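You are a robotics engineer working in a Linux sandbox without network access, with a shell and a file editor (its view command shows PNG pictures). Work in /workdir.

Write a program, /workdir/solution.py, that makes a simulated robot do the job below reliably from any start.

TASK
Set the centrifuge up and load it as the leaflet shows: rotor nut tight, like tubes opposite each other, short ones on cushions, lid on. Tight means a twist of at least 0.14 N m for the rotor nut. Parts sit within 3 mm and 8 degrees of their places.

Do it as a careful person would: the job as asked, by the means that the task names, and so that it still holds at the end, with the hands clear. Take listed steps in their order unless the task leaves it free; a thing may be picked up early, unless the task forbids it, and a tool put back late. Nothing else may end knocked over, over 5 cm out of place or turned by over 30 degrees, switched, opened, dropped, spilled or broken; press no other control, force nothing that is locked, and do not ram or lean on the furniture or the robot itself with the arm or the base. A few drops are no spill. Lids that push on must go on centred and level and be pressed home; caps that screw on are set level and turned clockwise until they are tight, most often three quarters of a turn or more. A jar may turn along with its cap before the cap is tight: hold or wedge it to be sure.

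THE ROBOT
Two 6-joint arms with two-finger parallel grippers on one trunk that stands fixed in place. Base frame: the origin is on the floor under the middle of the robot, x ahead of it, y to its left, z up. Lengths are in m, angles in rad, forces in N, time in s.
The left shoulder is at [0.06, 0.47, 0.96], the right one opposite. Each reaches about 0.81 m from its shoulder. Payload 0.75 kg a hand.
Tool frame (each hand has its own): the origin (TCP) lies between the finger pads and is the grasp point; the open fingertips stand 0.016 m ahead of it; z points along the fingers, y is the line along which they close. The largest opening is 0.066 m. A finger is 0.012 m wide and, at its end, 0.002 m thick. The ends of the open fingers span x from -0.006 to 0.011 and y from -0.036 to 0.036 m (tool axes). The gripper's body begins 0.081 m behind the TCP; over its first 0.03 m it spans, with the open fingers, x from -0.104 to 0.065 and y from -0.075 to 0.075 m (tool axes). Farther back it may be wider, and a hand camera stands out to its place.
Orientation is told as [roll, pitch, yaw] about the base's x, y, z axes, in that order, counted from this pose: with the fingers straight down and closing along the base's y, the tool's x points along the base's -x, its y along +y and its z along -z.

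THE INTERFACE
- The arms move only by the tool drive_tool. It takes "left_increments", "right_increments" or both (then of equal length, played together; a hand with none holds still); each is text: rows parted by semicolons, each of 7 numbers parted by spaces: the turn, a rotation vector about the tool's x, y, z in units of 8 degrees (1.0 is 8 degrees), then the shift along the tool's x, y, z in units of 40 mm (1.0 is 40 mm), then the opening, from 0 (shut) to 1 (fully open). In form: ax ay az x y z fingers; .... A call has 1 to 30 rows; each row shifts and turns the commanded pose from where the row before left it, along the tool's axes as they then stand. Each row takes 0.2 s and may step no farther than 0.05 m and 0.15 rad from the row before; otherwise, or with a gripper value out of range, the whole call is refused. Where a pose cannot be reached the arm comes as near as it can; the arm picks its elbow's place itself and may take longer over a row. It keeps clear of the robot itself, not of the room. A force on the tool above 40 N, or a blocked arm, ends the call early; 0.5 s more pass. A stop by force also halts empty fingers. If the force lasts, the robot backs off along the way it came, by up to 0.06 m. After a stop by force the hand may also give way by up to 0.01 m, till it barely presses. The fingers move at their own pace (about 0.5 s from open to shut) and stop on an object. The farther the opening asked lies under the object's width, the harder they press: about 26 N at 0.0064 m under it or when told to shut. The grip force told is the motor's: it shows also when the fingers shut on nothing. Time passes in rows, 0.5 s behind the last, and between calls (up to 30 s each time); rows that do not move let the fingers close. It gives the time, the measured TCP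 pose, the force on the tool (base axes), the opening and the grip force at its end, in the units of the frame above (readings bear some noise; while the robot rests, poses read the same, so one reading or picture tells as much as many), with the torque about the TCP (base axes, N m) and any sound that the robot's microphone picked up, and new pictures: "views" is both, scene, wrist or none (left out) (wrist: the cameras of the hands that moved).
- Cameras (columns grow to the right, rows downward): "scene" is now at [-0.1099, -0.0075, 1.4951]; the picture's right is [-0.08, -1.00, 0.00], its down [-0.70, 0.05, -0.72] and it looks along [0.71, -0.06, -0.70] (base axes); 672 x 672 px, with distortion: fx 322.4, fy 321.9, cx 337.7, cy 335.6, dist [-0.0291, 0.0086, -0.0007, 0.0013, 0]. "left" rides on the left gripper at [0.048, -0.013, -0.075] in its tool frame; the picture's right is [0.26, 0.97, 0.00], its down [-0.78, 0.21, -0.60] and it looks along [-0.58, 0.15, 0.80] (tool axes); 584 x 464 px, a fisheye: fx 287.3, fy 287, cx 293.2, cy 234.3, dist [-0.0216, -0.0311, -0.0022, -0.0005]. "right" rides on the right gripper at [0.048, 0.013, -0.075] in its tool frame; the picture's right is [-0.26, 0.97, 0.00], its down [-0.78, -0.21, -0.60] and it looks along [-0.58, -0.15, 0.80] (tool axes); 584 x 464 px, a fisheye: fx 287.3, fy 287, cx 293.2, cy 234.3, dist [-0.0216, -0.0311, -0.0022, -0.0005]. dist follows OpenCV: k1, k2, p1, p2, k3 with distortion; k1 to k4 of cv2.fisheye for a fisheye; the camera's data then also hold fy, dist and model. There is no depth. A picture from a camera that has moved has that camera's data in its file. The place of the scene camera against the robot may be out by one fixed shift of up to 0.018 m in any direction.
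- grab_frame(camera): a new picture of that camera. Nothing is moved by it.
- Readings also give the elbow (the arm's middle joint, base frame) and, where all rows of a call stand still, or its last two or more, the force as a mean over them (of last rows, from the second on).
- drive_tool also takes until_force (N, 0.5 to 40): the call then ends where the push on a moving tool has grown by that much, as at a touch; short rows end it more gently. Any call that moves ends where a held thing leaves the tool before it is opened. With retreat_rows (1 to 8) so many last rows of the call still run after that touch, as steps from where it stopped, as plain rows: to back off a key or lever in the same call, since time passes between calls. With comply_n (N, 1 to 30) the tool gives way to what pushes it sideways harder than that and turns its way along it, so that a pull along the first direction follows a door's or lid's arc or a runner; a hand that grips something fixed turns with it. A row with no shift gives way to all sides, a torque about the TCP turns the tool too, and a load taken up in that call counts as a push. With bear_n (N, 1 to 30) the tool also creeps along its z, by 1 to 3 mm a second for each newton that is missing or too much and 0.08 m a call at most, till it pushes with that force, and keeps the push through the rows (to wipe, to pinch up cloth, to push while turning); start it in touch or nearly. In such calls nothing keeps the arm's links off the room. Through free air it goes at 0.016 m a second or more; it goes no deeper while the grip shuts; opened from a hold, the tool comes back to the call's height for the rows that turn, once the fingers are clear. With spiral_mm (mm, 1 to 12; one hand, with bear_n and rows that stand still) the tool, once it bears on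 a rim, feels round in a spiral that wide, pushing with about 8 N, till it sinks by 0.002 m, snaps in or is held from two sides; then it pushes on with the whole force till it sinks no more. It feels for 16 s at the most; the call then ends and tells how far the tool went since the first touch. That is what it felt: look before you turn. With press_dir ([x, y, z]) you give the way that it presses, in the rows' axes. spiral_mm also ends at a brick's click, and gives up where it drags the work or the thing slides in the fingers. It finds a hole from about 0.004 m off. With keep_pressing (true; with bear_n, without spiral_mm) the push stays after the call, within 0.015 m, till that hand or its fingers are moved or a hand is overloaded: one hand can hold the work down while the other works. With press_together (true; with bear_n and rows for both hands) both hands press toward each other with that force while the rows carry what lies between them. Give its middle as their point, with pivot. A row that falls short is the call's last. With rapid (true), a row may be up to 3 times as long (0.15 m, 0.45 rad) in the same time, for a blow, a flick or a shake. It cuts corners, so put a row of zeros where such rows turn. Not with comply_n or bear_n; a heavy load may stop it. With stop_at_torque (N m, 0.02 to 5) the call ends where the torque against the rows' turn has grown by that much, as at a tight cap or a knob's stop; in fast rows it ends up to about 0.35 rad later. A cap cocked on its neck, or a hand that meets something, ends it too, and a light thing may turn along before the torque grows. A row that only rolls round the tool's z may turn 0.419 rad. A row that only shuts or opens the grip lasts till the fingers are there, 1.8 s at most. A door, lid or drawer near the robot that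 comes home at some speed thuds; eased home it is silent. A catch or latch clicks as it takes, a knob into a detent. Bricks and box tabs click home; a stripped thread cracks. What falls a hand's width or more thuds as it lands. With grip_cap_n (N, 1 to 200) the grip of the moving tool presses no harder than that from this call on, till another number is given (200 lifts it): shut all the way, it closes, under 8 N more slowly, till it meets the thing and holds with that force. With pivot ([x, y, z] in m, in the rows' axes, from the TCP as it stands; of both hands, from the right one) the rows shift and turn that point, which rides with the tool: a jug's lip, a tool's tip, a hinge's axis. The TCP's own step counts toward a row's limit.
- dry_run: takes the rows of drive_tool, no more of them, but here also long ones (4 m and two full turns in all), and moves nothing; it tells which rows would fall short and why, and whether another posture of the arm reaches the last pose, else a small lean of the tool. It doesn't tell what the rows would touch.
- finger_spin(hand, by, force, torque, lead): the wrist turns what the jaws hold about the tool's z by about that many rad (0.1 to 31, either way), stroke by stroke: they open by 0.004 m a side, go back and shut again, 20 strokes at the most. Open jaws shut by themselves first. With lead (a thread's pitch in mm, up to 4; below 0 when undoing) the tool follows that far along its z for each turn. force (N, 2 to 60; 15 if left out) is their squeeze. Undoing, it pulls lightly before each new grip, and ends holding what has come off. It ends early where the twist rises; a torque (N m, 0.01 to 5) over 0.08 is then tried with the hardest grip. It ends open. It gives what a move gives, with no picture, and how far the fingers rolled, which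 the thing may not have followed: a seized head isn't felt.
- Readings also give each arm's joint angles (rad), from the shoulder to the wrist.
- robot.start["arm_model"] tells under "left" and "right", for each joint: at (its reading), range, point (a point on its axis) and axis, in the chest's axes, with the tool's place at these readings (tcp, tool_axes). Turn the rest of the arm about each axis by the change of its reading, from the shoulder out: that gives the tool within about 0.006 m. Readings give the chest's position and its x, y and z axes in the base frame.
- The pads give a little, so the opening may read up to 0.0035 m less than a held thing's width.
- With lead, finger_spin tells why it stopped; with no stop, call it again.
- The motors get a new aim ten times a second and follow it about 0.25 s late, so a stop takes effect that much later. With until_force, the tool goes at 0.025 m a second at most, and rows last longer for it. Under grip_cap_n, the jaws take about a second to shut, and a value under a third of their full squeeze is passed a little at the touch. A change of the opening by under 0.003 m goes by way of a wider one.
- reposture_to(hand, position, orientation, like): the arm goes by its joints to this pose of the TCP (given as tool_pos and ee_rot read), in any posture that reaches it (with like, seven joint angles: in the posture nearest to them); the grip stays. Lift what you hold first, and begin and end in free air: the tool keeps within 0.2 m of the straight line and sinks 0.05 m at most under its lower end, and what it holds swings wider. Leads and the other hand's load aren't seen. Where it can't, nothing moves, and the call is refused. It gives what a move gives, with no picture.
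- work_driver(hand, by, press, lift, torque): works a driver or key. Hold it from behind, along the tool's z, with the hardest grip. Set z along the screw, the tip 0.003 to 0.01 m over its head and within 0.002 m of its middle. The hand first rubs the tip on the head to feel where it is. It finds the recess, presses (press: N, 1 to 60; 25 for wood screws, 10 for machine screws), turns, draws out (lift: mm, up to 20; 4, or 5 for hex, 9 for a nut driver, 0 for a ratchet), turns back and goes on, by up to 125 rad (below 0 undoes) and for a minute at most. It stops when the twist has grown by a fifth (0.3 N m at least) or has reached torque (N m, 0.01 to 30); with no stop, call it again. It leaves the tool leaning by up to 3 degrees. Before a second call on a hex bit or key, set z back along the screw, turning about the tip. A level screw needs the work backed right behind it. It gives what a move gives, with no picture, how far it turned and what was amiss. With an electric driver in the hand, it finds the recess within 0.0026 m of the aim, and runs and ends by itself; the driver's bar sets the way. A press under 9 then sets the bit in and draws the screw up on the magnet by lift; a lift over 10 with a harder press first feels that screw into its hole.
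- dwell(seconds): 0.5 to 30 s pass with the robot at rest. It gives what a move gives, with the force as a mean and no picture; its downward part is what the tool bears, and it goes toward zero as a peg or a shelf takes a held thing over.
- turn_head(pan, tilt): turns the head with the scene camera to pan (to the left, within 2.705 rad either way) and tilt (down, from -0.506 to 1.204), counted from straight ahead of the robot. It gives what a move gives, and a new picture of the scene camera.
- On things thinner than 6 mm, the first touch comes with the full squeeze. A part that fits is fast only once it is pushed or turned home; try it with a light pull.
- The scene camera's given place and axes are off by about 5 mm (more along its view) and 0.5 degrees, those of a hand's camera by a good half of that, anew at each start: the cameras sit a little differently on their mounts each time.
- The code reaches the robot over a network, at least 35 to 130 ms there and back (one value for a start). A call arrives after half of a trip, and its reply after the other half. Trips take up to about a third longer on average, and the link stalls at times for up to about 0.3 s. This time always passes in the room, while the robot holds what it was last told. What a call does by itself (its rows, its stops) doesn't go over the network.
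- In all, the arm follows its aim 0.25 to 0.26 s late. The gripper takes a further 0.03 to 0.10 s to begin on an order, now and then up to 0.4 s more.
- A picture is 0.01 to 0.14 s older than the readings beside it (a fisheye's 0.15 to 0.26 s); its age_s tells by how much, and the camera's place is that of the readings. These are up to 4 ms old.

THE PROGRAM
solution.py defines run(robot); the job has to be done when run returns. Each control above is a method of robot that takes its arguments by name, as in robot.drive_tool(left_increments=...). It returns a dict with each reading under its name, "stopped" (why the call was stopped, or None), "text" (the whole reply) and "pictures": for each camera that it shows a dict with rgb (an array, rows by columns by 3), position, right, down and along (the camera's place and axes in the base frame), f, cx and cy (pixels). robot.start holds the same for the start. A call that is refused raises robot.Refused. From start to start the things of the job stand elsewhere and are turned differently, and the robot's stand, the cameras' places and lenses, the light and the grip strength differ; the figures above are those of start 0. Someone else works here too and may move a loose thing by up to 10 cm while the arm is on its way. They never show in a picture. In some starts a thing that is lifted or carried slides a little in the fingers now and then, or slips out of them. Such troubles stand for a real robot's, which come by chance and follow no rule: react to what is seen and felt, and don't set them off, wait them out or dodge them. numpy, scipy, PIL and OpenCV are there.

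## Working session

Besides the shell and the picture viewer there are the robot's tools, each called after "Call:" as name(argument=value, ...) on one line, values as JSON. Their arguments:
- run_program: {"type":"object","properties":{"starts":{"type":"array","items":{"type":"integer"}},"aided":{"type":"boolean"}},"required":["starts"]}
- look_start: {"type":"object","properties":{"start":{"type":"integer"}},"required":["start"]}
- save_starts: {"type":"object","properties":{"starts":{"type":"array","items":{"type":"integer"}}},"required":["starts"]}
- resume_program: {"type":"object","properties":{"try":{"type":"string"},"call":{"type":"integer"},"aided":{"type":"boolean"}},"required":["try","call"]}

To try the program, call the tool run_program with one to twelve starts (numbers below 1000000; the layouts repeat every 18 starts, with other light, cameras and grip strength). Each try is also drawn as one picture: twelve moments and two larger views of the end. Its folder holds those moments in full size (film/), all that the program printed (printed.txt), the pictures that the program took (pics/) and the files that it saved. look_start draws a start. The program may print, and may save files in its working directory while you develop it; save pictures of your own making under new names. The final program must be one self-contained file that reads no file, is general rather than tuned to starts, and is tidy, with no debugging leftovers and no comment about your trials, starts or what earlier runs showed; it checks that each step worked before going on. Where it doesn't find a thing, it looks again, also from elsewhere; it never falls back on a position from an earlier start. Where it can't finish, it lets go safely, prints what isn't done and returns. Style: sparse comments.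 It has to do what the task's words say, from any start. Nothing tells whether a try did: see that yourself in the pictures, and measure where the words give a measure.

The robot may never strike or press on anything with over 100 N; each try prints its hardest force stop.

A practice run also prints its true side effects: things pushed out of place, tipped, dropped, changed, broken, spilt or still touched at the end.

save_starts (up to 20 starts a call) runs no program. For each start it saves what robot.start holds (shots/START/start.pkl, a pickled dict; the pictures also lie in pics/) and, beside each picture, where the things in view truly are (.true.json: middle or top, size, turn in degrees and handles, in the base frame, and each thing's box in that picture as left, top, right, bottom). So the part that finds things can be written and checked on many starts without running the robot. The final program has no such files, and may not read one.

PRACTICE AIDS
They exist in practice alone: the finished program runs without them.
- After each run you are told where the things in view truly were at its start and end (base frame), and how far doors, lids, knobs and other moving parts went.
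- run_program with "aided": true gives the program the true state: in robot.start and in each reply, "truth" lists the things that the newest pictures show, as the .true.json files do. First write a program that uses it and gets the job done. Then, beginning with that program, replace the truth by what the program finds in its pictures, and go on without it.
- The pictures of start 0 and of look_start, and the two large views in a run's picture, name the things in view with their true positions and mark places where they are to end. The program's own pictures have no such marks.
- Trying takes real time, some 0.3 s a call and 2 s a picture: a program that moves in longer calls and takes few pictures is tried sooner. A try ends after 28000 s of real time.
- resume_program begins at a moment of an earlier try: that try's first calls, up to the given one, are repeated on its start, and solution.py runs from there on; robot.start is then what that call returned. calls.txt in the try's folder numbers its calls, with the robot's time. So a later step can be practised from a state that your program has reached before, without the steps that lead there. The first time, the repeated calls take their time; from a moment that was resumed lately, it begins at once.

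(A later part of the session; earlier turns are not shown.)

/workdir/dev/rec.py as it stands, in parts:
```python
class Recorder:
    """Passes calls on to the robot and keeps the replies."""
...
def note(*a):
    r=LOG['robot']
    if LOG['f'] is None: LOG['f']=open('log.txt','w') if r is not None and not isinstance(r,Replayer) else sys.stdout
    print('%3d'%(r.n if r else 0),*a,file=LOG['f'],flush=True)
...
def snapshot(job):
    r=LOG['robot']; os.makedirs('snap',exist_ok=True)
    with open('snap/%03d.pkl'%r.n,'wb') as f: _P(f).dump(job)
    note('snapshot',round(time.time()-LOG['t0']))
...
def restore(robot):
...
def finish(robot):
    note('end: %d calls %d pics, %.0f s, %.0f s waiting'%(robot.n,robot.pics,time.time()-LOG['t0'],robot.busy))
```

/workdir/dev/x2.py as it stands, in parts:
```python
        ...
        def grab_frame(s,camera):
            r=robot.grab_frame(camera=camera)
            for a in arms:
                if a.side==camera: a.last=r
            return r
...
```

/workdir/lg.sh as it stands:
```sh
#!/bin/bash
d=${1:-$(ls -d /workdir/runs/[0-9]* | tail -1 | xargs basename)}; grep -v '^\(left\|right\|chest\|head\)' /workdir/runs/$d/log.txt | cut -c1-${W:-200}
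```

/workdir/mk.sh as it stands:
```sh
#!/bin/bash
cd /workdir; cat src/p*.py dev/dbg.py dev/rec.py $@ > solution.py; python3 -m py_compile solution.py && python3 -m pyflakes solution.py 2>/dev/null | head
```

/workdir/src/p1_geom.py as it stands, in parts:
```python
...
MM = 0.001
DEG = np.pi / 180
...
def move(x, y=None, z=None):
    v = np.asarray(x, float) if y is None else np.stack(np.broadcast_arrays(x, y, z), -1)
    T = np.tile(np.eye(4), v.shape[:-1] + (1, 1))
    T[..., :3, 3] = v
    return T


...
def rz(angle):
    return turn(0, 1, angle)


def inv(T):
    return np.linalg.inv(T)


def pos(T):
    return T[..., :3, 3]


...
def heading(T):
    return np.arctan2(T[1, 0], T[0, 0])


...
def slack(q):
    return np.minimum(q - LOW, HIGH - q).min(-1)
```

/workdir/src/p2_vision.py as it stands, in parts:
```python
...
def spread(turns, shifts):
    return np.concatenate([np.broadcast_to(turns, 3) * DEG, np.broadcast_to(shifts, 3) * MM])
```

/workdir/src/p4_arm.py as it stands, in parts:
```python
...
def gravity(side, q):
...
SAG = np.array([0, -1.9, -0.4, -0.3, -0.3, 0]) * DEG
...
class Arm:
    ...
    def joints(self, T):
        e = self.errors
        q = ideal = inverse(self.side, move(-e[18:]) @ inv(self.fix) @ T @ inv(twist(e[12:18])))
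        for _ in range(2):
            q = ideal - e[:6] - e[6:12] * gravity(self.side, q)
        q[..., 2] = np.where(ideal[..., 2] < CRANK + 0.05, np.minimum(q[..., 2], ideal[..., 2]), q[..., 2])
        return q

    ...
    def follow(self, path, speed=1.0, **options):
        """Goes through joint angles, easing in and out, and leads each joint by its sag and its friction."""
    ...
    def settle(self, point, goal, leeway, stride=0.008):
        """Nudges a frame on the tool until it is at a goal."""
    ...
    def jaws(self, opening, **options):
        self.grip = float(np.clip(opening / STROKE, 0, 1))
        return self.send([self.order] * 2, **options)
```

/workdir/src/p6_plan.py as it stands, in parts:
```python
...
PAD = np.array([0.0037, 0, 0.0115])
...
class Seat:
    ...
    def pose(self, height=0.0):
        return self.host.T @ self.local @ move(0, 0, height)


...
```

```bash
cd /workdir; cat src/p5_bench.py src/p6_plan.py
```

```text
# ---------------------------------------------------------------- what stands on the table

def likeness(view, kind, T):
    """How well the best blob of a picture fits a part in a pose, and that blob."""
    middle = carry(T, kind.middle)
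    blobs = view.blobs(kind.hue)
    if not blobs or view.at(view.blind, view.project(middle)):
        return 0.0, None
    expected = Blob(view.project(carry(T, kind.patch)))
    size = np.linalg.norm(expected.axes)
    leeway = view.f[0] * (0.012 + 0.005 / norm(middle - pos(view.T))) + 0.15 * size
    misfits = [(norm(b.middle - expected.middle) / leeway) ** 2
               + (np.linalg.norm(b.axes - expected.axes) / (0.16 * size + 0.5)) ** 2 for b in blobs]
    return np.exp(-min(misfits)) * min(1, size / 8), blobs[int(np.argmin(misfits))]


class Bench:
    def __init__(self):
        self.machine, self.leaflet, self.trays, self.parts = Part(None, None), None, [], []

    def all(self, kind, seated=False):
        return [p for p in self.parts if p.kind is kind and p.seated == seated]

    def floor(self, points):
        """The height of the surface under points."""
        height = np.zeros(np.shape(points)[:-1])
        for tray in self.trays:
            height[(abs(carry(inv(tray), points)[..., :2]) < TRAY_HALF).all(-1)] = TRAY_FLOOR
        P = carry(inv(self.machine.T), points)[..., :2]
        height[(abs(P - BODY_MIDDLE) < BODY_HALF).all(-1)] = DECK
        height[norm(P) < BOWL] = SHAFT_TOP if self.all(ROTOR, True) else BOWL_FLOOR
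        return TABLE + height

    def gap(self, points, without=None, limit=0.03):
        """How far points are from everything but the table top, up to a limit."""
        P = np.reshape(points, (-1, 3))
        gap = np.minimum(box_gap(P[:, 0] - 0.17, P[:, 2] - 0.9), limit)
        if self.leaflet is not None:
            gap = np.minimum(gap, leaflet_gap(carry(inv(self.leaflet), P)))
        low = np.flatnonzero(P[:, 2] < TABLE + 0.165 + limit)
        solids = ([(self.machine.T, 0.24, machine_gap)] + [(tray, 0.2, tray_gap) for tray in self.trays]
                  + [(p.T, np.hypot(p.kind.radius, p.kind.length), p.kind.gap) for p in self.parts if p is not without])
        P = P[low]
        squares = (P ** 2).sum(1)
        for T, reach, solid in solids:
            near = squares - 2 * P @ pos(T) + pos(T) @ pos(T) < (reach + limit) ** 2
            if near.any():
                gap[low[near]] = np.minimum(gap[low[near]], solid(carry(inv(T), P[near])))
        return gap.reshape(np.shape(points)[:-1])

    def landmark(self, eye):
        """The outline of the centrifuge, with its rotor once that is in."""
        rotor = self.all(ROTOR, True)
        if not rotor:
            return machine_outline(eye)
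        T = inv(self.machine.T) @ rotor[0].T
        E = placed(T, rotor_outline(carry(inv(T), eye)))
        return np.vstack([rim_outline(eye), label_outline(eye), E[seen_through(E, eye, RECESS - 2 * MM, DECK)]])

    def in_sight(self, view, point, without=None):
        return (not view.at(view.blind, view.project(point))
                and self.gap(np.linspace(point, pos(view.T), 60), without).min() > 0)

    def guesses(self, view, blob, kind):
        """Poses in which a part could rest so as to show as a blob."""
        rests = [(kind.middle[2], [np.eye(4)])]
        if kind.lies:
            rests.append((kind.radius, rz(np.arange(12 if kind.length > 0.03 else 6) * 30 * DEG) @ ry(np.pi / 2)))
        for (height, turns), level in itertools.product(rests, (0, TRAY_FLOOR, BOWL_FLOOR, SHAFT_TOP, DECK)):
            P = view.on_level(blob.middle, TABLE + level + height)
            size = blob.area * (norm(P - pos(view.T)) / view.f[0]) ** 2 / (np.ptp(kind.patch[:, 0]) * np.ptp(kind.patch, axis=0)[1:])
            if (size.max() > 0.4 and size.min() < 2 and abs(self.floor(P) - TABLE - level) < MM and 0.23 < P[0] < 0.85
                    and (level == SHAFT_TOP or self.gap(P) > min(kind.grip_radius, height) / 2)):
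                for R in turns:
                    T = move(P) @ R @ move(-kind.middle)
                    yield move(P - view.on_level(Blob(view.project(carry(T, kind.patch))).middle, P[2])) @ T

    def find(self, views, kind, least):
        """Adds the parts of a kind that the pictures show and that are not yet known."""
        known = [likeness(view, p.kind, p.T) for view in views for p in self.parts if p.kind.hue == kind.hue]
        used, options, found = {blob for score, blob in known if score > 0.1}, [], []
        for view in views:
            for blob in view.blobs(kind.hue):
                guesses = [] if blob in used else [(likeness(view, kind, T)[0], T) for T in self.guesses(view, blob, kind)]
                guesses.sort(key=lambda guess: -guess[0] * (1 + axis(guess[1])[2]))
                options += [(T, [likeness(v, kind, T) for v in views]) for score, T in guesses[:3] if score > 0.25]
        while options:
            scores = [sum(s for s, blob in marks if blob not in used) * (0.75 + 0.25 * axis(T)[2]) for T, marks in options]
            T, marks = options.pop(int(np.argmax(scores)))
            surplus = sum(p.kind is kind for p in self.parts) >= kind.count
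            if max(scores) < least * (1 + 0.1 * len(views) * surplus):
                break
            part = Part(kind, T)
            seen = [(v, blob) for v, (s, blob) in zip(views, marks) if s > 0.1 and blob not in used]
            used |= {blob for _, blob in seen}
            matched = self.refine(sorted((v for v, _ in seen), key=lambda v: norm(pos(v.T) - pos(T)))[:3], part, 6 * MM)
            part.score = max(scores), matched  #D
            if self.gap(part.middle()) > 2 * MM or self.floor(part.middle()) == TABLE + SHAFT_TOP:
                self.parts.append(part)
                found.append(part)
        return found

    def refine(self, views, part, reach):
        """Fits a resting part to pictures. Returns the share of its outline that was matched."""
        kind, about, shifts = part.kind, move(part.middle()), steps(reach, max(reach / 6, 1.5 * MM))
        if part.lying():
            part.T = search(views, kind.outline, part.T, grid(0, 0, steps(np.pi, 0.1), shifts[::2], shifts[::2], 0), about)
        turns = steps(0.52, 0.08) if kind is ROTOR else 0
        T = search(views, kind.outline, part.T, grid(0, 0, turns, shifts, shifts, 0), about)
        sway = 5 if kind is ROTOR or part.lying() else 1.5
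        part.T, matched = fit(views, kind.outline, T, spread([sway, sway, 10], [5, 5, 1.5]), move(carry(T, kind.middle)))
        return matched


# ---------------------------------------------------------------- choosing grips, ways and viewpoints

PAD = np.array([0.0037, 0, 0.0115])
TILTS, TURNS = steps(90 * DEG, 5 * DEG), np.arange(24) * 15 * DEG
GAPE, SLIP, FEASIBLE = 0.014, 0.008, 12
CARRY_HEIGHT = TABLE + 0.14


class Seat:
    """Where a part belongs; how far up its axis from there it starts to go in; how far up it is let go."""

    def __init__(self, kind, host, T, rims, release):
        self.kind, self.host, self.local, self.rims, self.release = kind, host, T, rims, release
        self.entry, self.costs = rims[0], {}

    def pose(self, height=0.0):
        return self.host.T @ self.local @ move(0, 0, height)


def grips(kind):
    """The tool in a part's frame, for all tilts about the line of the pads and all turns round the part."""
    return move(0, 0, kind.grip_height) @ rz(TURNS) @ ry(np.pi - TILTS[:, None]) @ move(-PAD)


def strain(q):
    nearness = np.minimum(q - LOW, HIGH - q)
    cost = 3 * np.exp(-np.maximum(nearness, 0) / 0.08).sum(-1) + 0.1 * abs(q[..., 3]) + 0.05 * abs(q[..., 5])
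    return np.where(nearness.min(-1) > 0, cost, np.inf)


def standoff(T):
    """The pose from which the camera sees a grip's place from clear above everything."""
    back = T @ move(0, 0, -min(0.1 / max(-axis(T)[2], 0.1), 0.17))
    return move(0, 0, max(0.02, CARRY_HEIGHT + 0.02 - back[2, 3])) @ back


class Planner:
    def __init__(self, bench):
        self.bench = bench

    def crowding(self, arm, poses, opening, without=None):
        """Grows from 0 to 10 as the hand's margin to its surroundings is used up."""
        P = hand_points(arm.side, opening)
        margin = 3 * MM + 0.08 * np.minimum(0.0165 - P[:, 2], 0.12)
        W = carry(poses, P)
        gap = np.minimum(self.bench.gap(W, without), W[..., 2] - TABLE + 2 * MM)
        return 10 * np.maximum(1 - gap / margin, 0).max(-1) ** 2

    def cost(self, arm, stages, opening, without=None):
        cost = np.max([strain(arm.joints(T)) for T in stages], 0)
        for T in stages:
            hopeful = cost < FEASIBLE
            if hopeful.any():
                cost[hopeful] += self.crowding(arm, T[hopeful], opening, without)
        return cost

    def grasps(self, part):
        T = part.T @ grips(part.kind)
        tips = carry(T, finger_hulls(2 * part.kind.grip_radius + GAPE)[0][:4])[..., 2].min(-1)
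        return move(0, 0, np.clip(self.bench.floor(part.middle()) + 2 * MM - tips, 0, 4 * MM)) @ T

    def pick_costs(self, arm, part):
        T = self.grasps(part)
        cost = self.cost(arm, [T], 2 * part.kind.grip_radius + GAPE, part) + 0.3 * strain(arm.joints(move(0, 0, 0.06) @ T))
        if part.kind is ROTOR:
            cost[:, abs(wrap(TURNS + 90 * DEG, 60 * DEG)) > DEG] = np.inf
        return cost + 30 * np.maximum(abs(T[..., 2, 1]) - abs(axis(part.T)[2]) * 0.2, 0) ** 2

    def place_costs(self, arm, seat, holds, without):
        stages = [seat.pose(height) @ holds for height in (seat.release, seat.entry + 0.012)]
        return self.cost(arm, stages, 2 * seat.kind.grip_radius + SLIP, without)

    def grip(self, arm, part, seat):
        """The cost and the tool pose of the best grip that takes a part to a seat."""
        if arm.side not in seat.costs:
            cost = self.place_costs(arm, seat, grips(part.kind), part)
            period = 4 if part.kind is ROTOR else 1
            seat.costs[arm.side] = np.tile(cost.reshape(len(TILTS), -1, period).min(1), len(TURNS) // period)
        T = self.grasps(part)
        cost = seat.costs[arm.side] + (TILTS[:, None] / DEG / 50) ** 2 + (TILTS[:, None] < -0.1)
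        if cost.min() < FEASIBLE:
            cost = cost + self.pick_costs(arm, part) + 0.05 * abs(arm.joints(T) - arm.q).sum(-1)
        best = np.unravel_index(cost.argmin(), cost.shape)
        return cost[best], T[best]

    def apart(self, arm, q, other, other_q):
        """The gap between two arms for each of the first one's postures, against all of the other's."""
        def cloud(a, joints):
            hand = carry(a.pose(joints), hand_points(a.side, a.opening)[::7])
            return np.concatenate([hand, a.forearm(joints)], 1), np.repeat([0.01, 0.045], [hand.shape[1], 7])

        (P, r), (Q, s) = cloud(arm, np.atleast_2d(q)), cloud(other, np.atleast_2d(other_q))
        return np.array([(cdist(points, Q.reshape(-1, 3)) - r[:, None] - np.tile(s, len(Q))).min() for points in P])

    def headroom(self, arm, q):
        P = hand_points(arm.side, max(arm.opening, arm.grip * STROKE))[::2]
        if arm.held:
            P = np.vstack([P, carry(arm.hold, np.vstack(arm.held.kind.hulls) * 1.0)])
        W = carry(arm.pose(q), P)
        return np.minimum(self.bench.gap(W, arm.held), W[..., 2] - TABLE - 0.09).min(-1)

    def way(self, arm, goal):
        """Joint angles from here to a goal, arching as high as needed to clear everything."""
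        s = np.linspace(0, 1, int(abs(goal - arm.q).max() / 0.06) + 4)[:, None]
        options = []
        for rise in (0, 0.08, 0.16, 0.28, 0.45):
            path = arm.q + s * (goal - arm.q) - rise * np.sqrt(4 * s * (1 - s)) * np.eye(6)[1]
            room = self.headroom(arm, path)
            options.append((room[1:-1].min(), path[1:]))
            if options[-1][0] >= min(0.025, room[0] - MM, room[-1] - MM):
                break
        return max(options, key=lambda option: option[0])[1]

    def viewpoints(self, arm, target, distance):
        """Postures that show a point from clear above the table, and how steeply each looks down."""
        toward = target - SHOULDER[arm.side]
        turn, tilt, roll = np.array(list(itertools.product(steps(0.6, 0.3), np.arange(-0.45, 1.3, 0.15), steps(2.6, 0.65)))).T
        R = aim(np.arctan2(toward[1], toward[0]) + turn, tilt) @ rz(roll)
        C = R @ arm.mount @ rx(0.12)
        q = arm.joints(move(target - pos(C) - distance * axis(C)) @ R)
        good = (slack(q) > 0.05) & (axis(C)[:, 2] < -0.5)
        P = carry(arm.pose(q[good]), hand_points(arm.side, STROKE)[::5])
        good[good] = ((P[..., 2].min(1) > CARRY_HEIGHT) & (self.bench.gap(P).min(1) > 0.029)
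                      & (abs(P[..., 1]).max(1) < max(0.58, abs(target[1]) + 0.08)))
        return q[good], -axis(C)[good, 2]
```

```bash
cd /workdir; cat src/p7_see.py src/p8_job.py; cat dev/rec.py dev/dbg.py dev/sh.py dev/ld.py
```

```text
# ---------------------------------------------------------------- moving about and looking

def neutral(view, machine):
    """The camera's colour cast, from the grey bowl."""
    colour = np.median(view.at(view.rgb, view.project(carry(machine, hoop(0.06, BOWL_FLOOR, 60, ANY)[:, :3]))), 0)
    return colour / colour.mean()


class Station:
    def __init__(self, robot):
        self.robot, self.bench = robot, Bench()
        self.planner, self.arms = Planner(self.bench), [Arm(robot, side) for side in SHOULDER]
        self.scene_white, self.scene_fix = 1.0, np.eye(4)

    def other(self, arm):
        return self.arms[1 - self.arms.index(arm)]

    def home(self, arm):
        return arm.joints(move(SHOULDER[arm.side] + [0.22, 0, 0.09]) @ aim(0, 0))

    def travel(self, arm, goal, opening=None):
        path, other = self.planner.way(arm, np.clip(goal, LOW, HIGH)), self.other(arm)
        if self.planner.apart(arm, path[::2], other, other.q).min() < 0.04:
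            other.follow(self.planner.way(other, self.home(other)))
        if opening is not None:
            arm.grip = opening / STROKE
        if arm.follow(path, 0.7 if arm.held else 1.1):
            raise Trouble('the %s arm was stopped on its way' % arm.side)

    def park(self, arm):
        if abs(arm.q - self.home(arm)).max() > 0.1:
            self.travel(arm, self.home(arm))

    def overview(self):
        view = View(self.robot.grab_frame(camera='scene')['pictures']['scene'], self.scene_white)
        view.T = self.scene_fix @ view.T
        return view.without([hull for arm in self.arms for hull in arm.hulls()])

    def wake(self):
        for arm in self.arms:
            arm.reposture(self.home(arm))
            arm.find_mount()

    def find_machine(self):
        for pan, tilt in ((0, 0.85), (0.3, 0.8), (-0.3, 0.8)):
            picture = self.robot.turn_head(pan=pan, tilt=tilt)['pictures']['scene']
            view = View(picture)
            shifts = grid(0, 0, 0, steps(0.2, 5 * MM), steps(0.4, 5 * MM), 0)
            T = search([view], lambda eye: hoop(RECESS, DECK, 60, DARK), move(0.45, 0, TABLE), shifts)
            T = search([view], label_outline, T, grid(0, 0, steps(np.pi, 0.03), 0, 0, 0))
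            T, matched = fit([view], machine_outline, T, spread([0, 0, 5], [20, 20, 0]), spans=(4, 3, 2, 2))
            if matched > 0.6:
                self.bench.machine.T, self.scene_white = T, neutral(view, T)
                return View(picture, self.scene_white)
        raise Trouble('the centrifuge was not found')

    def find_furniture(self, view):
        bench, y = self.bench, self.bench.machine.T[1, 3]
        shifts = steps(0.08, 8 * MM), steps(0.13, 8 * MM), 0
        bench.leaflet = search([view], leaflet_outline, move(0.77, y, TABLE), grid(0, 0, steps(0.28, 0.04), *shifts))
        turns = np.concatenate([steps(0.2, 0.04), steps(0.2, 0.04) + np.pi])
        bench.trays = [search([view], tray_outline, move(0.45, y + side, TABLE), grid(0, 0, turns, *shifts))
                       for side in (0.33, -0.33)]

    def calibrate(self):
        """Fits the arms' errors and the centrifuge's place to all sightings of it."""
        machine = self.bench.machine

        def residuals(x):
            M, found = move(x[0], x[1], TABLE) @ rz(x[2]), [(x[:2] - pos(machine.T)[:2]) / 0.02]
            for arm, errors in zip(self.arms, x[3:].reshape(2, -1)):
                found.append(errors / ERROR_SPREAD)
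                if arm.sightings:
                    q, camera = map(np.array, zip(*arm.sightings))
                    miss = untwist(inv(M @ camera) @ true_pose(arm.side, q, errors) @ arm.mount)
                    found.append((miss / spread(0.25, 1)).ravel())
            return np.concatenate(found)

        x = np.concatenate([pos(machine.T)[:2], [heading(machine.T)], *(arm.errors for arm in self.arms)])
        x = least_squares(residuals, x, loss='soft_l1', f_scale=2, x_scale=0.01, max_nfev=12).x
        machine.T = move(x[0], x[1], TABLE) @ rz(x[2])
        for arm, errors in zip(self.arms, x[3:].reshape(2, -1)):
            arm.errors = errors

    def get_bearings(self, arm):
        """Looks at the centrifuge from postures far apart, to learn what the arm's readings miss."""
        views, visited, machine = [], [], self.bench.machine
        for _ in range(10):
            q, steep = self.planner.viewpoints(arm, pos(machine.T) + 0.08 * UP, 0.24 if arm.sightings else 0.31)
            novelty = cdist(q * [3, 3, 2, 1, 1.5, 0.6], np.array(visited) * [3, 3, 2, 1, 1.5, 0.6]).min(1) if visited else -strain(q)
            visited.append(q[np.argmax(novelty - 0.4 * strain(q) - 0.05 * abs(q - arm.q).sum(1) + np.minimum(steep, 0.75) * 4)])
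            self.travel(arm, visited[-1])
            view, reach = arm.look(), 0.17 if len(arm.sightings) < 2 else 0.05
            turns = steps(reach, 0.014)
            T = search([view], machine_outline, machine.T, grid(turns, turns, steps(0.7 * reach, 0.03), 0, 0, steps(reach / 8, 0.02)), view.T)
            T, matched = fit([view], machine_outline, T, spread(4, 20), view.T, (12, 8, 6, 4, 3, 2, 2), machine.T)
            note('bearing', arm.side, round(matched, 2), len(view.outline(machine_outline, T)), six(inv(view.T) @ T @ inv(machine.T) @ view.T))  #D
            if matched > 0.85 and len(view.outline(machine_outline, T)) > 120:
                if not arm.sightings:
                    arm.white = neutral(view, T)
                else:
                    views.append((view, inv(T) @ view.T))
                arm.sightings.append((arm.q, inv(T) @ view.T))
                self.calibrate()
            if len(arm.sightings) >= 6:
                return views
        raise Trouble('the %s hand camera could not make out the centrifuge' % arm.side)

    def look_at(self, arm, target, distance, shun=()):
        q, steep = self.planner.viewpoints(arm, target, distance)
        if not len(q):
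            return []
        cost = 4 * (1 - steep) + 0.3 * strain(q) + 0.1 * abs(q - arm.q).sum(1)
        for view in shun:
            cost += 2 * np.exp(-(norm(pos(arm.pose(q) @ arm.mount) - pos(view.T)) / 0.1) ** 2)
        self.travel(arm, q[cost.argmin()], STROKE)
        return [arm.look()]

    def sweep(self, arm, places, distance, shun=()):
        y = self.bench.machine.T[1, 3]
        return [view for x, side in places
                for view in self.look_at(arm, np.array([x, y - MIRROR[arm.side] * side, TABLE]), distance, shun)]

    def survey(self):
        self.wake()
        scene = self.find_machine()
        self.find_furniture(scene)
        told, views, sightings = self.bench.machine.T, [], []
        for arm in self.arms:
            sightings += self.get_bearings(arm)
            self.park(arm) if arm is self.arms[0] else None
        self.scene_fix = self.bench.machine.T @ inv(told)
        scene.T, self.bench.leaflet = self.scene_fix @ scene.T, self.scene_fix @ self.bench.leaflet
        for view, camera in sightings:
            view.T = self.bench.machine.T @ camera
        for arm in self.arms[::-1]:
            views += self.sweep(arm, ((0.64, 0.08), (0.65, 0.28), (0.62, 0.48), (0.38, 0.48), (0.38, 0.27)), 0.32)
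            self.park(arm)
        for i, tray in enumerate(self.scene_fix @ np.array(self.bench.trays)):
            near = [view for view in views if norm(pos(view.T) - pos(tray)) < 0.42]
            self.bench.trays[i] = fit(near, tray_outline, tray, spread([0, 0, 3], [10, 10, 0]), spans=(10, 7, 5, 3))[0]
        for kind in KINDS:
            self.bench.find([scene, *views, *(view for view, _ in sightings)], kind, 0.6)
        note('machine', six(self.bench.machine.T), [(e.errors[18:] / MM).round(1) for e in self.arms])  #D
        for p in self.bench.parts: note('part', p.kind.name, np.round(p.score, 2), six(p.T))  #D

    def notice(self, view, wanted=None):
        """Brings the loose parts up to date with a picture."""
        bench = self.bench
        for part in [p for p in bench.parts if not p.seated and p is not view.arm.held]:
            uv = view.project(part.middle())
            if norm(part.middle() - pos(view.T)) > 0.3 or not bench.in_sight(view, part.middle(), part):
                continue
            if likeness(view, part.kind, part.T)[0] > 0.2 and part is not wanted and part.kind.radius < 0.05:
                bench.refine([view], part, 3 * MM)
            elif not view.at(view.blind, view.project(carry(part.T, part.kind.patch))).any():
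                if view.at(view.mask(part.kind.hue), 0.7 * view.project(carry(part.T, part.kind.patch)) + 0.3 * uv).mean() < 0.1:
                    note('gone', part.kind.name, six(part.T))  #D
                    bench.parts.remove(part)
        for kind in KINDS:
            for p in bench.find([view], kind, 0.5):  #D
                note('new', kind.name, six(p.T), p.score)  #D

    def anchor(self, view):
        """Corrects a hand's pose by where its camera sees the centrifuge."""
        arm, M = view.arm, self.bench.machine.T
        clutter = [h for p in self.bench.parts if p.kind is not ROTOR and p.seated or p in (a.held for a in self.arms) for h in p.hulls()]
        clear = view.without(clutter + self.other(arm).hulls())
        T, matched = fit([clear], self.bench.landmark, M, spread(0.7, 3), view.T, (9, 6, 4, 3, 2, 2))
        note('  anchor', arm.side, round(matched, 2), len(clear.outline(self.bench.landmark, T)), six(inv(view.T) @ T @ inv(M) @ view.T))  #D
        show('anchor', clear, self.bench.landmark, T)  #D
        if matched > 0.6:
            arm.fix, view.T = M @ inv(T) @ arm.fix, M @ inv(T) @ view.T
        return matched > 0.6

    def watch(self, arm, busy):
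        """Brings an idle arm to where its camera sees into the bowl, clear of the other's postures."""
        other, target = self.other(arm), pos(self.bench.machine.T) + DECK * UP
        q, steep = self.planner.viewpoints(arm, target, 0.27)
        cost = 6 * abs(steep - 0.7) + 0.3 * strain(q) + 0.15 * abs(q - arm.q).sum(1) + 8 * norm(pos(arm.pose(q)) - SHOULDER[arm.side])
        for goal in q[np.argsort(cost)[:40]]:
            if self.planner.apart(arm, goal, other, busy)[0] > 0.05:
                if abs(goal - arm.q).max() > 0.05:
                    arm.fix = np.eye(4)
                    self.travel(arm, goal, STROKE)
                return True
        self.park(arm)
        return False


# ---------------------------------------------------------------- the job

def gripped(kind, hold):
    """A part's pose in the hand once the pads have squared it between them."""
    point, direction = carry(hold, [0, 0, kind.grip_height]) * [1, 0, 1], unit(axis(hold) * [1, 0, 1])
    T = twist([*np.cross(axis(hold), direction), 0, 0, 0]) @ hold
    return move(point - carry(T, [0, 0, kind.grip_height])) @ T


class Job(Station):
    def choose(self, seat):
        options = [(*self.planner.grip(arm, part, seat), arm, part) for part in self.bench.all(seat.kind) for arm in self.arms]
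        note('options', [(round(o[0], 1), o[2].side[0]) for o in options])  #D
        return min(options, key=lambda option: option[0])

    def pick(self, arm, part, seat, T):
        bench, kind = self.bench, part.kind
        arm.fix = np.eye(4)
        self.travel(arm, arm.joints(standoff(T)), 2 * kind.grip_radius + GAPE)
        far = arm.look()
        self.notice(far, part)
        if part not in bench.parts:
            raise Trouble('the %s has been moved' % kind.name)
        matched = bench.refine([far], part, 8 * MM)
        show('far', far, kind.outline, part.T)  #D
        cost, T = self.planner.grip(arm, part, seat)
        note('pick', kind.name, arm.side, round(cost, 1), 'far %.2f' % matched, six(part.T), 'grip', six(inv(T) @ part.T), arm.q.round(2))  #D
        grip = inv(part.T) @ T
        if norm(untwist(inv(T) @ arm.pose())[:3]) > 0.2:
            self.travel(arm, arm.joints(standoff(T)))
        arm.glide(move(0, 0, 0.028) @ T)
        near, before = arm.look(), part.T
        matched = bench.refine([far, near], part, 0)
        part.T = fit([near], kind.outline, part.T, spread(0.5, [3, 3, 0.5]), move(part.middle()), (3, 2, 2))[0]
        show('near', near, kind.outline, part.T)  #D
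        note('  near %.2f' % matched, ((pos(part.T) - pos(before)) / MM).round(1), six(part.T))  #D
        T = move(carry(part.T, [0, 0, kind.grip_height]) - carry(before, [0, 0, kind.grip_height])) @ T
        arm.settle(move(PAD), T @ move(PAD), spread(1.5, [0.7, 1, 1]), 0.012)
        arm.jaws(0)
        note('  shut %.1f' % (arm.opening / MM), six(inv(arm.pose()) @ part.T))  #D
        if abs(arm.opening - 2 * kind.grip_radius) > 4 * MM:
            raise Trouble('the fingers missed the %s' % kind.name)
        arm.held, arm.hold = part, gripped(kind, inv(arm.pose()) @ part.T)
        rise = max(0.02, CARRY_HEIGHT - np.vstack(part.hulls())[:, 2].min())
        arm.glide(move(0, 0, rise) @ arm.pose())

    def measure(self, arm, seat, watched):
        """Finds the held part against its seat, from this hand's camera and the other's."""
        part, views = arm.held, [arm.look()]
        self.anchor(views[0])
        if watched:
            views.append(self.other(arm).look())
            self.anchor(views[1])
            views[1] = views[1].without(arm.hulls())
        part.T = arm.pose() @ arm.hold
        about = arm.pose() @ move(PAD)
        T = search(views, part.kind.outline, part.T, grid(0, 0, steps(0.3, 0.03), 0, 0, 0)) if part.kind is ROTOR else part.T
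        T, matched = fit(views, part.kind.outline, T, spread([1.5, 4, 1.5], [2, 1, 2]), about, (8, 6, 4, 3, 2, 2))
        for v in views: show('held', v, part.kind.outline, T)  #D
        note('  held %.2f' % matched, six(inv(about) @ T @ inv(part.T) @ about), 'to seat', six(inv(seat.pose()) @ T))  #D
        part.T, arm.hold = T, inv(arm.pose()) @ T
        return matched

    def lower(self, arm, seat, spin):
        """Feeds the held part down its seat's axis. False if it meets something on the way."""
        owed, waits, leeway = 0.0, 0, spread([0.6, 0.6, 1], [0.4, 0.4, 2])
        for _ in range(70):
            x, y, height = pos(inv(seat.pose()) @ arm.held.T)
            note('   lower', six(inv(seat.pose() @ spin) @ arm.held.T), arm.force, round(owed / MM))  #D
            if height < seat.release + MM or owed > 0.012:
                break
            above = [height - rim for rim in seat.rims if height > rim]
            step = min(6 * MM, height - seat.release, *(d - 2 * MM if d > 3.5 * MM else 5 * MM for d in above))
            if above and min(above) < 3.5 * MM and np.hypot(x, y) > (0.5 + 0.1 * waits) * MM:
                step, waits = 0, waits + 1
            arm.nudge(arm.hold, seat.pose() @ move(0.25 * x, 0.25 * y, height - step) @ spin, leeway)
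            owed = max(0, owed + 0.85 * step - height + pos(inv(seat.pose()) @ arm.held.T)[2])
        return height < seat.release + 2 * MM

    def place(self, arm, seat):
        part, kind = arm.held, seat.kind
        holds = rz(TURNS[::4] if kind is ROTOR else TURNS) @ inv(arm.hold)
        cost = self.planner.place_costs(arm, seat, holds, part) + 0.05 * abs(arm.joints(seat.pose() @ holds) - arm.q).sum(-1)
        spin = holds[cost.argmin()] @ arm.hold

        def tool(height):
            return seat.pose(height) @ spin @ inv(arm.hold)

        ready = tool(seat.entry + 0.012)
        above = move(0, 0, max(0.01, CARRY_HEIGHT - carry(ready @ arm.hold, np.vstack(kind.hulls))[:, 2].min())) @ ready
        note('place', round(cost.min(), 1), arm.joints(ready).round(2))  #D
        self.travel(arm, arm.joints(above))
        watched = self.watch(self.other(arm), arm.joints(np.array([above, ready, tool(seat.release)])))
        arm.glide(ready)
        self.measure(arm, seat, watched)
        arm.glide(tool(seat.entry + 0.008))
        if not self.lower(arm, seat, spin) and kind is not NUT:
            self.measure(arm, seat, watched)
            down = arm.pose()[:3, :3].T @ -axis(seat.pose())
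            r = self.robot.drive_tool(**{arm.side + '_increments': '0 0 0 0 0 0 0'}, bear_n=6, spiral_mm=3, press_dir=down.tolist())
            arm.read(r)
            note(r['text'], r['stopped'], six(inv(seat.pose()) @ part.T))
            arm.order = arm.q.copy()
        self.measure(arm, seat, watched)
        if kind is NUT: snapshot(self); raise Done()  #D
        arm.held = None
        arm.jaws(2 * kind.grip_radius + SLIP)
        part.T, part.seated = seat.pose() @ spin, True
        T = move(0.02 * axis(seat.pose())) @ arm.pose()
        arm.glide(T, move(0, 0, max(0.02, CARRY_HEIGHT + 0.03 - T[2, 3])) @ T)
        views = [a.look() for a in self.arms if a is arm or watched]
        part.seated = kind is not ROTOR
        for view in views:
            self.anchor(view)
        views[1:] = [view.without(arm.hulls()) for view in views[1:]]
        T, matched = fit(views, kind.outline, part.T, spread(3, 3), move(part.middle()))
        for v in views: show('after', v, kind.outline, T)  #D
        note('  after %.2f' % matched, six(inv(seat.pose()) @ T))  #D
        part.seated = True
        return part

    def bring(self, seat):
        cost, T, arm, part = self.choose(seat)
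        self.pick(arm, part, seat, T)
        return self.place(arm, seat)

    def work(self):
        machine = self.bench.machine
        if not self.bench.parts:
            self.survey()
            snapshot(self)  #D
        if not self.bench.all(RING, True):
            self.bring(Seat(RING, machine, move(0, 0, BASE_TOP), (STUD_TOP - BASE_TOP, SHAFT_TOP - BASE_TOP), 0.002))
            snapshot(self)  #D
        if not self.bench.all(ROTOR, True):
            self.bring(Seat(ROTOR, machine, move(0, 0, BASE_TOP + 0.01) @ rz(30 * DEG), (STUD_TOP - BASE_TOP - 0.01, SHAFT_TOP - BASE_TOP - 0.01), 0.002))
            snapshot(self)  #D
        rotor = self.bench.all(ROTOR, True)[0]
        self.bring(Seat(NUT, rotor, move(0, 0, HUB_TOP), (STUD_TOP - BASE_TOP - 0.01 - HUB_TOP,), 0.0))


def run(robot):
    robot = Recorder(robot)  #D
    job = restore(robot) or Job(robot)  #D
    try:
        job.work()
    except Done: pass  #D
    finally:  #D
        finish(robot)  #D

class Recorder:
    """Passes calls on to the robot and keeps the replies."""
    def __init__(s, robot):
        s.robot, s.Refused, s.start, s.n, s.t0 = robot, robot.Refused, robot.start, 0, time.time()
        s.f = open('calls.pkl', 'wb'); s.keep('start', {}, robot.start); s.truth = robot.start.get('truth'); s.pics = 0; s.busy = 0
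    def keep(s, name, kw, r):
        r = {k: v for k, v in r.items() if k not in SHOULDER and k != 'scene'}
        if r.get('pictures'): r['pictures'] = {c: {**p, 'rgb': cv2.imencode('.png', p['rgb'])[1]} for c, p in r['pictures'].items()}
        pickle.dump((name, kw, r), s.f); s.f.flush()
    def __getattr__(s, name):
        def call(**kw):
            t = time.time(); r = getattr(s.robot, name)(**kw); s.busy += time.time() - t; s.n += 1; s.keep(name, kw, r)
            if r.get('pictures'): s.truth = r.get('truth'); s.pics += 1
            return r
        return call
def records(folder):
    out = []
    with open(folder + '/calls.pkl', 'rb') as f:
        while True:
            try: out.append(pickle.load(f))
            except EOFError: return out
def unpack(r):
    r = dict(r)
    if r.get('pictures'): r['pictures'] = {c: {**p, 'rgb': cv2.imdecode(p['rgb'], 1)} for c, p in r['pictures'].items()}
    return r
class Done(BaseException): pass
class Replayer:
    def __init__(s, folder, n=0):
        s.log = records(folder); s.n = n; s.start = unpack(s.log[n][2]); s.Refused = KeyError; s.truth = s.start.get('truth'); s.t0 = time.time(); s.pics = 0; s.busy = 0
    def __getattr__(s, name):
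        def call(**kw):
            s.n += 1
            if s.n >= len(s.log) or s.log[s.n][0] != name: raise Done((s.n, name))
            r = unpack(s.log[s.n][2])
            if r.get('pictures'): s.truth = r.get('truth')
            return r
        return call
LOG={'t0':time.time(),'robot':None,'shows':[],'f':None,'n':0}
def note(*a):
    r=LOG['robot']
    if LOG['f'] is None: LOG['f']=open('log.txt','w') if r is not None and not isinstance(r,Replayer) else sys.stdout
    print('%3d'%(r.n if r else 0),*a,file=LOG['f'],flush=True)
def show(tag,view,shape,T):
    r=LOG['robot']; E=view.outline(shape,T)
    if not len(E): return
    uv=view.project(E[:,:3]); c=(uv.min(0)+uv.max(0))/2; h=int(max(45,np.ptp(uv,axis=0).max()/2+15))
    os.makedirs('show',exist_ok=True); LOG['n']+=1
    cv2.imwrite('show/%03d_%03d_%s.jpg'%(r.n,LOG['n'],tag),draw(view,[E],c=c.astype(int),h=h,sc=190/h,text='%d %s'%(r.n,tag),gain=1.3))
class _P(pickle.Pickler):
    def persistent_id(s,o):
        if isinstance(o,Kind): return o.name
        if isinstance(o,(Recorder,Replayer)): return 'robot'
        if isinstance(o,type) and o.__name__ in ('Job','Arm','Bench','Planner','Part','Seat'): return 'class '+o.__name__
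def snapshot(job):
    r=LOG['robot']; os.makedirs('snap',exist_ok=True)
    with open('snap/%03d.pkl'%r.n,'wb') as f: _P(f).dump(job)
    note('snapshot',round(time.time()-LOG['t0']))
def thaw(path,robot):
    class U(pickle.Unpickler):
        def persistent_load(s,i): return robot if i=='robot' else globals()[i[6:]] if i.startswith('class ') else [k for k in KINDS if k.name==i][0]
    return U(open(path,'rb')).load()
def restore(robot):
    LOG['robot']=robot
    if robot.start['clock']<1: return None
    path=open('/workdir/dev/resume.txt').read().strip(); robot.n=int(os.path.basename(path)[:3])
    job=thaw(path,robot)
    for a in job.arms:
        if a.side+'_tool_pos' in robot.start: a.read(robot.start)
        if not hasattr(a,'taut'): a.reposture(a.q)
    return job
def finish(robot):
    note('end: %d calls %d pics, %.0f s, %.0f s waiting'%(robot.n,robot.pics,time.time()-LOG['t0'],robot.busy))
import pickle, json, glob, os, sys, time
np.set_printoptions(linewidth=200, suppress=True, precision=2)
def draw(view, Es=(), c=None, h=None, sc=2, gain=1.0, blind=False, text='', flip=True):
    im=np.clip(255*(view.rgb[...,::-1]/255.)**(1/gain),0,255).astype(np.uint8)
    if blind: im[view.blind>0]=im[view.blind>0]//2+np.array([0,40,0],np.uint8)
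    if c is None: x0=y0=0; W,H=view.size
    else: x0,y0,W,H=c[0]-h,c[1]-h,2*h,2*h
    M=np.array([[sc,0,-x0*sc+(sc-1)/2],[0,sc,-y0*sc+(sc-1)/2]],float)
    im=cv2.warpAffine(im,M,(int(W*sc),int(H*sc)),flags=cv2.INTER_CUBIC)
    for i,E in enumerate(Es):
        for q in view.project(np.atleast_2d(E)[:,:3]):
            if np.all(abs(q)<3000): cv2.circle(im,tuple((M@[q[0],q[1],1]*16).astype(int)),14,[(0,255,0),(0,255,255),(255,255,0),(255,0,255)][i%4],-1,cv2.LINE_AA,4)
    if flip and view.fisheye: im=im[::-1,::-1].copy()
    if text: cv2.putText(im,text,(4,16),0,0.5,(0,255,255),1)
    return im
def tile(ims,cols,out='/workdir/v/a.png'):
    ims=list(ims); H=max(i.shape[0] for i in ims); W=max(i.shape[1] for i in ims)
    ims=[cv2.copyMakeBorder(i,0,H-i.shape[0],0,W-i.shape[1],0) for i in ims]
    while len(ims)%cols: ims.append(np.zeros_like(ims[0]))
    cv2.imwrite(out,np.vstack([np.hstack(ims[i:i+cols]) for i in range(0,len(ims),cols)]))
def six(T): v=untwist(T); return np.r_[v[:3]/DEG,v[3:]/MM].round(1)
def truth(s): return json.load(open(f'/workdir/shots/{s}/pics/000_scene.true.json'))['things']
def true_machine(s):
    c=[t for t in truth(s) if t['name']=='centrifuge'][0]
    return move(*c['centre'][:2],TABLE)@rz(np.radians(c['yaw']+90))@move(0.025,0,0)
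NAMES={'damper ring':'RING','rotor':'ROTOR','tube sleeve':'SLEEVE','tube cushion':'CUSHION','short green-capped tube':'GREEN_TUBE','purple-capped tube':'PURPLE_TUBE','yellow-capped tube':'YELLOW_TUBE'}
def true_parts(things):
    out=[]
    for t in things:
        k=globals().get(NAMES.get(t['name'],'LID' if 'lid' in t['name'] else 'NUT' if 'nut' in t['name'] else '-'))
        if k: out.append((k,move(*t['centre'][:2],t['foot_top_z'][0])@rz(np.radians(t['yaw'])),t))
    return out
def all_true(lists):
    out=[]
    for things in lists:
        for k,T,t in true_parts(things or []):
            if not any(k is k2 and norm(pos(T)-pos(T2))<0.004 for k2,T2,_ in out): out.append((k,T,t))
    return out
import sys,glob,cv2,numpy as np
run=glob.glob('/workdir/runs/'+sys.argv[1]+'*')[0]; a,b=int(sys.argv[2]),int(sys.argv[3]); tags=sys.argv[4].split(',') if len(sys.argv)>4 else None
fs=[f for f in sorted(glob.glob(run+'/show/*.jpg')) if a<=int(f.split('/')[-1][:3])<=b and (not tags or f[:-4].split('_')[-1] in tags)]
ims=[cv2.resize(cv2.imread(f),(380,380)) for f in fs[:20]]; c=min(5,len(ims))
while len(ims)%c: ims.append(ims[0]*0)
cv2.imwrite('/workdir/v/a.png',np.vstack([np.hstack(ims[i:i+c]) for i in range(0,len(ims),c)])); print(len(fs))
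import glob
for f in sorted(glob.glob('/workdir/src/p*.py'))+['/workdir/dev/dbg.py','/workdir/dev/rec.py']: exec(compile(open(f).read(),f,'exec'))
```

```bash
cd /workdir; ls runs | tail -8; ls runs/017_start7 runs/017_start7/snap; cat runs/017_start7/calls.txt | tail -15 | cut -c1-160; ./lg.sh 017_start7 | tail -40; cat dev/resume.txt
```

```text
010_start7
011_start7
012_start7
013_start7
014_start7
015_start7
016_start7
017_start7
runs/017_start7:
calls.pkl
calls.txt
film
film.png
log.txt
pics
printed.txt
show
snap
solution.py

runs/017_start7/snap:
099.pkl
130.pkl
164.pkl
150 277.4 s drive_tool
151 278.2 s drive_tool
152 278.9 s drive_tool
153 279.7 s drive_tool
154 280.5 s drive_tool
155 281.3 s drive_tool
156 282.0 s drive_tool
157 282.8 s drive_tool
158 283.6 s drive_tool
159 284.4 s drive_tool
160 285.1 s drive_tool
161 285.9 s drive_tool
162 286.7 s drive_tool
163 286.8 s grab_frame
164 287.0 s grab_frame
126   anchor right 0.93 106 [ 0.1  0.1  0.1 -0.1  0.4 -0.1]
126   held 0.80 [ 1.4  5.1  0.5  0.3 -0.  -1.2] to seat [  1.3  -3.9 178.9   0.1   0.4  21.4]
130   anchor left 0.65 255 [ 0.1 -0.2  0.2  0.2  0.3  0.1]
130   anchor right 0.63 226 [-0.  -0.   0.1  0.  -0.3  0.1]
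130   after 0.82 [ -0.3   0.1 180.    0.3  -0.    0.5]
130 snapshot 98
130 options [(np.float64(0.7), 'l'), (np.float64(inf), 'r')]
132 pick rotor nut left 0.9 far 1.00 [  0.2  -0.1  -0.  616.4 224.8 741.4] grip [  21.6 -163.7   -2.8    6.5    0.    22.1] [ 0.47  0.71  1.02 -0.12  1.15  0.48]
135   near 0.90 [0.3 0.3 0. ] [  0.2  -0.3  -0.1 616.7 225.1 741.4]
135    settle [  1.7  -0.6  -0.3 -13.3  -5.6 -40.5] [-7.5  3.6  0.6]
136    settle [  0.7   0.7  -0.3  -6.4  -2.2 -33.2] [ 1.4 -1.5  1.6]
137    settle [ -0.1   2.3  -0.1   2.8   0.5 -20.5] [-2.4  1.4  1.4]
138    settle [ -0.3   1.2  -0.    0.7   1.2 -11.6] [-1.8  0.4  1.2]
139    settle [-0.5  0.8  0.5  2.3  2.   0.5] [-7.2  2.8  1.3]
140    settle [ 0.   0.1  0.2 -0.2 -0.2  1.2] [-3.4  2.4  2.3]
141   shut 27.0 [  21.5 -163.6   -2.9    8.1    0.3   20.9]
142 place 0.1 [ 0.88  0.79  0.97 -0.02  1.11  0.04]
146   anchor left 0.94 266 [ 0.9  0.3  0.1 -0.1 -1.3  1.1]
147   anchor right 0.83 339 [ 0.3  0.  -0.   0.5  1.2 -0.3]
147   held 0.62 [ 0.3  0.  -0.1 -1.2  0.4  0.3] to seat [ 1.5 -1.8 89.6 -0.3  3.3 41.6]
148    lower [ 0.3 -2.  -0.3  3.6  0.3 40.3] [-4.4  6.4 -1.1] 0
149    lower [ 0.2 -0.4 -0.2  0.7  0.1 34.7] [-4.7  7.3 -0.7] 0
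150    lower [ 0.1  0.1  0.2  1.  -0.6 29.8] [-4.8  6.3 -0.8] 0
151    lower [ 0.   0.4  0.2  0.6 -0.6 26.5] [-3.1  5.2  0.3] 2
152    lower [-0.   0.9  0.1  0.1 -0.8 21.5] [-4.   4.7  0. ] 2
153    lower [ 0.3  1.2  0.2 -0.5  0.6 19. ] [-3.7  4.9  0.1] 2
154    lower [ 0.2  1.1  0.5 -0.1  0.6 18.8] [-5.7  8.2 -0.4] 2
155    lower [ 0.2  1.2  0.6  0.1  0.4 18.5] [-3.7  4.8 -0.3] 2
156    lower [ 0.2  0.7  0.4  1.9  0.2 18.7] [ 1.4 -2.2  1.2] 6
157    lower [ 0.2  0.8  0.2  1.6 -0.3 17.4] [ 0.8 -2.2  1.6] 5
158    lower [ 0.3  0.8  0.1  0.9  0.2 13.5] [ 4.1 -4.1  1.8] 1
159    lower [ 0.3  0.7  0.1  0.9  0.3 12.2] [ 3.2 -2.3  2.3] 5
160    lower [0.4 0.4 0.1 1.6 0.7 9.1] [ 4.8 -3.4 10.3] 7
161    lower [0.4 0.  0.1 1.7 0.9 9. ] [ 3.1 -2.  14.3] 12
162    lower [ 0.5 -0.5  0.1  1.8  0.9  9. ] [ 2.2 -1.6 15.7] 17
163   anchor left 0.81 216 [-0.7 -0.1 -0.2 -0.3  1.9 -0.1]
164   anchor right 0.84 269 [ 0.1 -0.  -0.  -0.5  0.   0. ]
164   held 0.61 [ 0.2 -0.5 -0.  -0.  -0.1 -0.1] to seat [ 0.5 -0.  89.9  0.1  0.   6.8]
164 snapshot 134
164 end: 164 calls 24 pics, 134 s, 123 s waiting
/workdir/runs/010_start7/snap/058.pkl
```

View /workdir/start0/pics/000_scene.png

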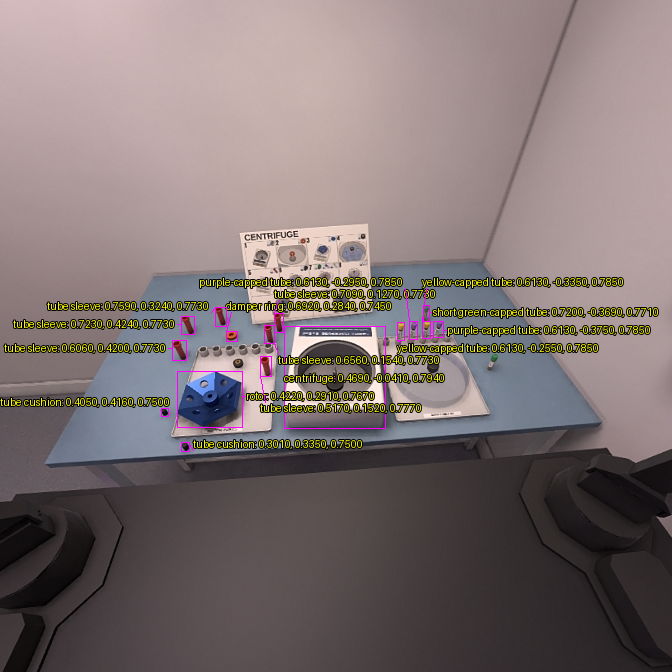

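```bash
cd /workdir; cat > dev/x7.py <<'EOF'
def run(robot):
    robot = Recorder(robot); job = restore(robot)
    arm = job.arms[0]; nut = arm.held; M = job.bench.machine.T
    def tr():
        r = robot.grab_frame(camera='right'); t=[t for t in r['truth'] if 'nut' in t['name']]
        return [(x['centre'], x['yaw'], x['foot_top_z'], {k:v for k,v in x.items() if k not in ('centre','yaw','foot_top_z','name','box','size')}) for x in t]
    def st(tag):
        T = inv(M) @ arm.pose() @ move(PAD)
        note(tag, (pos(T)/MM).round(1), 'yaw %.1f'%(heading(T)/DEG), arm.force, arm.torque, '%.1f'%(arm.opening/MM))
    def about(T, a, dz=0): return move(0,0,dz) @ M @ rz(a) @ inv(M) @ T
    st('start'); note(tr())
    T0 = arm.pose()
    arm.order = arm.q + SAG*gravity(arm.side, arm.q) if 0 else arm.order
    def sweep(a0, a1, dz0, dz1, **o):
        s = np.linspace(0,1,int(abs(a1-a0)/0.1)+2)[1:]
        return arm.follow(arm.joints(np.array([about(T0, a0+(a1-a0)*u, dz0+(dz1-dz0)*u) for u in s])), 1.0, **o)
    note([round(float(slack(arm.joints(about(T0,a*DEG)))),2) for a in range(-120,121,20)])
    z=0
    sweep(0,-60*DEG,-0.004,-0.004); st('turned'); note(tr())
    a=-60*DEG
    for k in range(8):
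        z = arm.pose()[2,3]-T0[2,3]
        arm.held=None
        arm.jaws(0.042); st('open')
        sweep(a,60*DEG,z,z); 
        arm.settle(move(PAD), about(T0,60*DEG,z)@move(PAD), spread(3,[1,1,1]))
        st('back'); arm.jaws(0); st('shut')
        r=sweep(60*DEG,0,z-0.002,z-0.002,stop_at_torque=0.4); st('mid')
        if not r: r=sweep(0,-60*DEG,z-0.002,z-0.002,stop_at_torque=0.4); st('turned')
        note(tr())
        if r: break
    snapshot(job); finish(robot)
EOF
echo /workdir/runs/017_start7/snap/164.pkl > dev/resume.txt; ./mk.sh dev/x7.py
```

```text
(no output)
```

Call:
resume_program(try="017_start7", call=164, aided=true)

```text
start 7: the program ran to its end; ended at 330 s after 36 calls; force stops 0; side effects: cf case is still touched; cf rotor is still touched; picture: runs/018_start7/film.png
truly, at the start (base frame, m): centrifuge middle [0.418, 0.011, 0.794], turned -92.0 degrees; damper ring middle [0.258, 0.35, 0.745], turned 110.0 degrees; rotor middle [0.44, 0.335, 0.767], turned -90.0 degrees; tube sleeve middle [0.338, 0.477, 0.773], turned -174.0 degrees; yellow-capped tube middle [0.563, -0.205, 0.785], turned -90.0 degrees; tube sleeve middle [0.672, 0.315, 0.773], turned 0.0 degrees; purple-capped tube middle [0.563, -0.325, 0.785], turned -90.0 degrees; tube sleeve middle [0.616, 0.045, 0.773], turned -65.0 degrees; tube cushion middle [0.633, 0.296, 0.75], turned -47.0 degrees; short green-capped tube middle [0.657, -0.074, 0.771], turned -44.0 degrees; tube sleeve middle [0.604, 0.416, 0.773], turned 31.0 degrees; yellow-capped tube middle [0.563, -0.285, 0.785], turned -90.0 degrees; tube sleeve middle [0.417, 0.215, 0.777], turned -115.0 degrees; purple-capped tube middle [0.563, -0.245, 0.785], turned -90.0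 degrees; tube sleeve middle [0.563, 0.205, 0.777], turned -90.0 degrees; tube cushion middle [0.647, 0.378, 0.75], turned 141.0 degrees
truly, at the end (base frame, m): centrifuge middle [0.408, 0.027, 0.794], turned -91.0 degrees; damper ring middle [0.432, 0.026, 0.787], turned -123.0 degrees; rotor middle [0.432, 0.026, 0.815], turned 149.0 degrees; tube sleeve middle [0.338, 0.477, 0.773], turned -174.0 degrees; yellow-capped tube middle [0.563, -0.205, 0.785], turned -90.0 degrees; tube sleeve middle [0.672, 0.315, 0.773], turned 0.0 degrees; purple-capped tube middle [0.563, -0.325, 0.785], turned -90.0 degrees; tube sleeve middle [0.616, 0.045, 0.773], turned -65.0 degrees; tube cushion middle [0.633, 0.296, 0.75], turned -47.0 degrees; short green-capped tube middle [0.657, -0.074, 0.771], turned -44.0 degrees; tube sleeve middle [0.604, 0.416, 0.773], turned 31.0 degrees; yellow-capped tube middle [0.563, -0.285, 0.785], turned -90.0 degrees; tube sleeve middle [0.417, 0.215, 0.777], turned -115.0 degrees; purple-capped tube middle [0.563, -0.245, 0.785], turned -90.0 degrees; tube sleeve middle [0.563, 0.205, 0.777], turned -90.0 degrees; tube cushion middle [0.647, 0.378, 0.75], turned 141.0 degrees
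```

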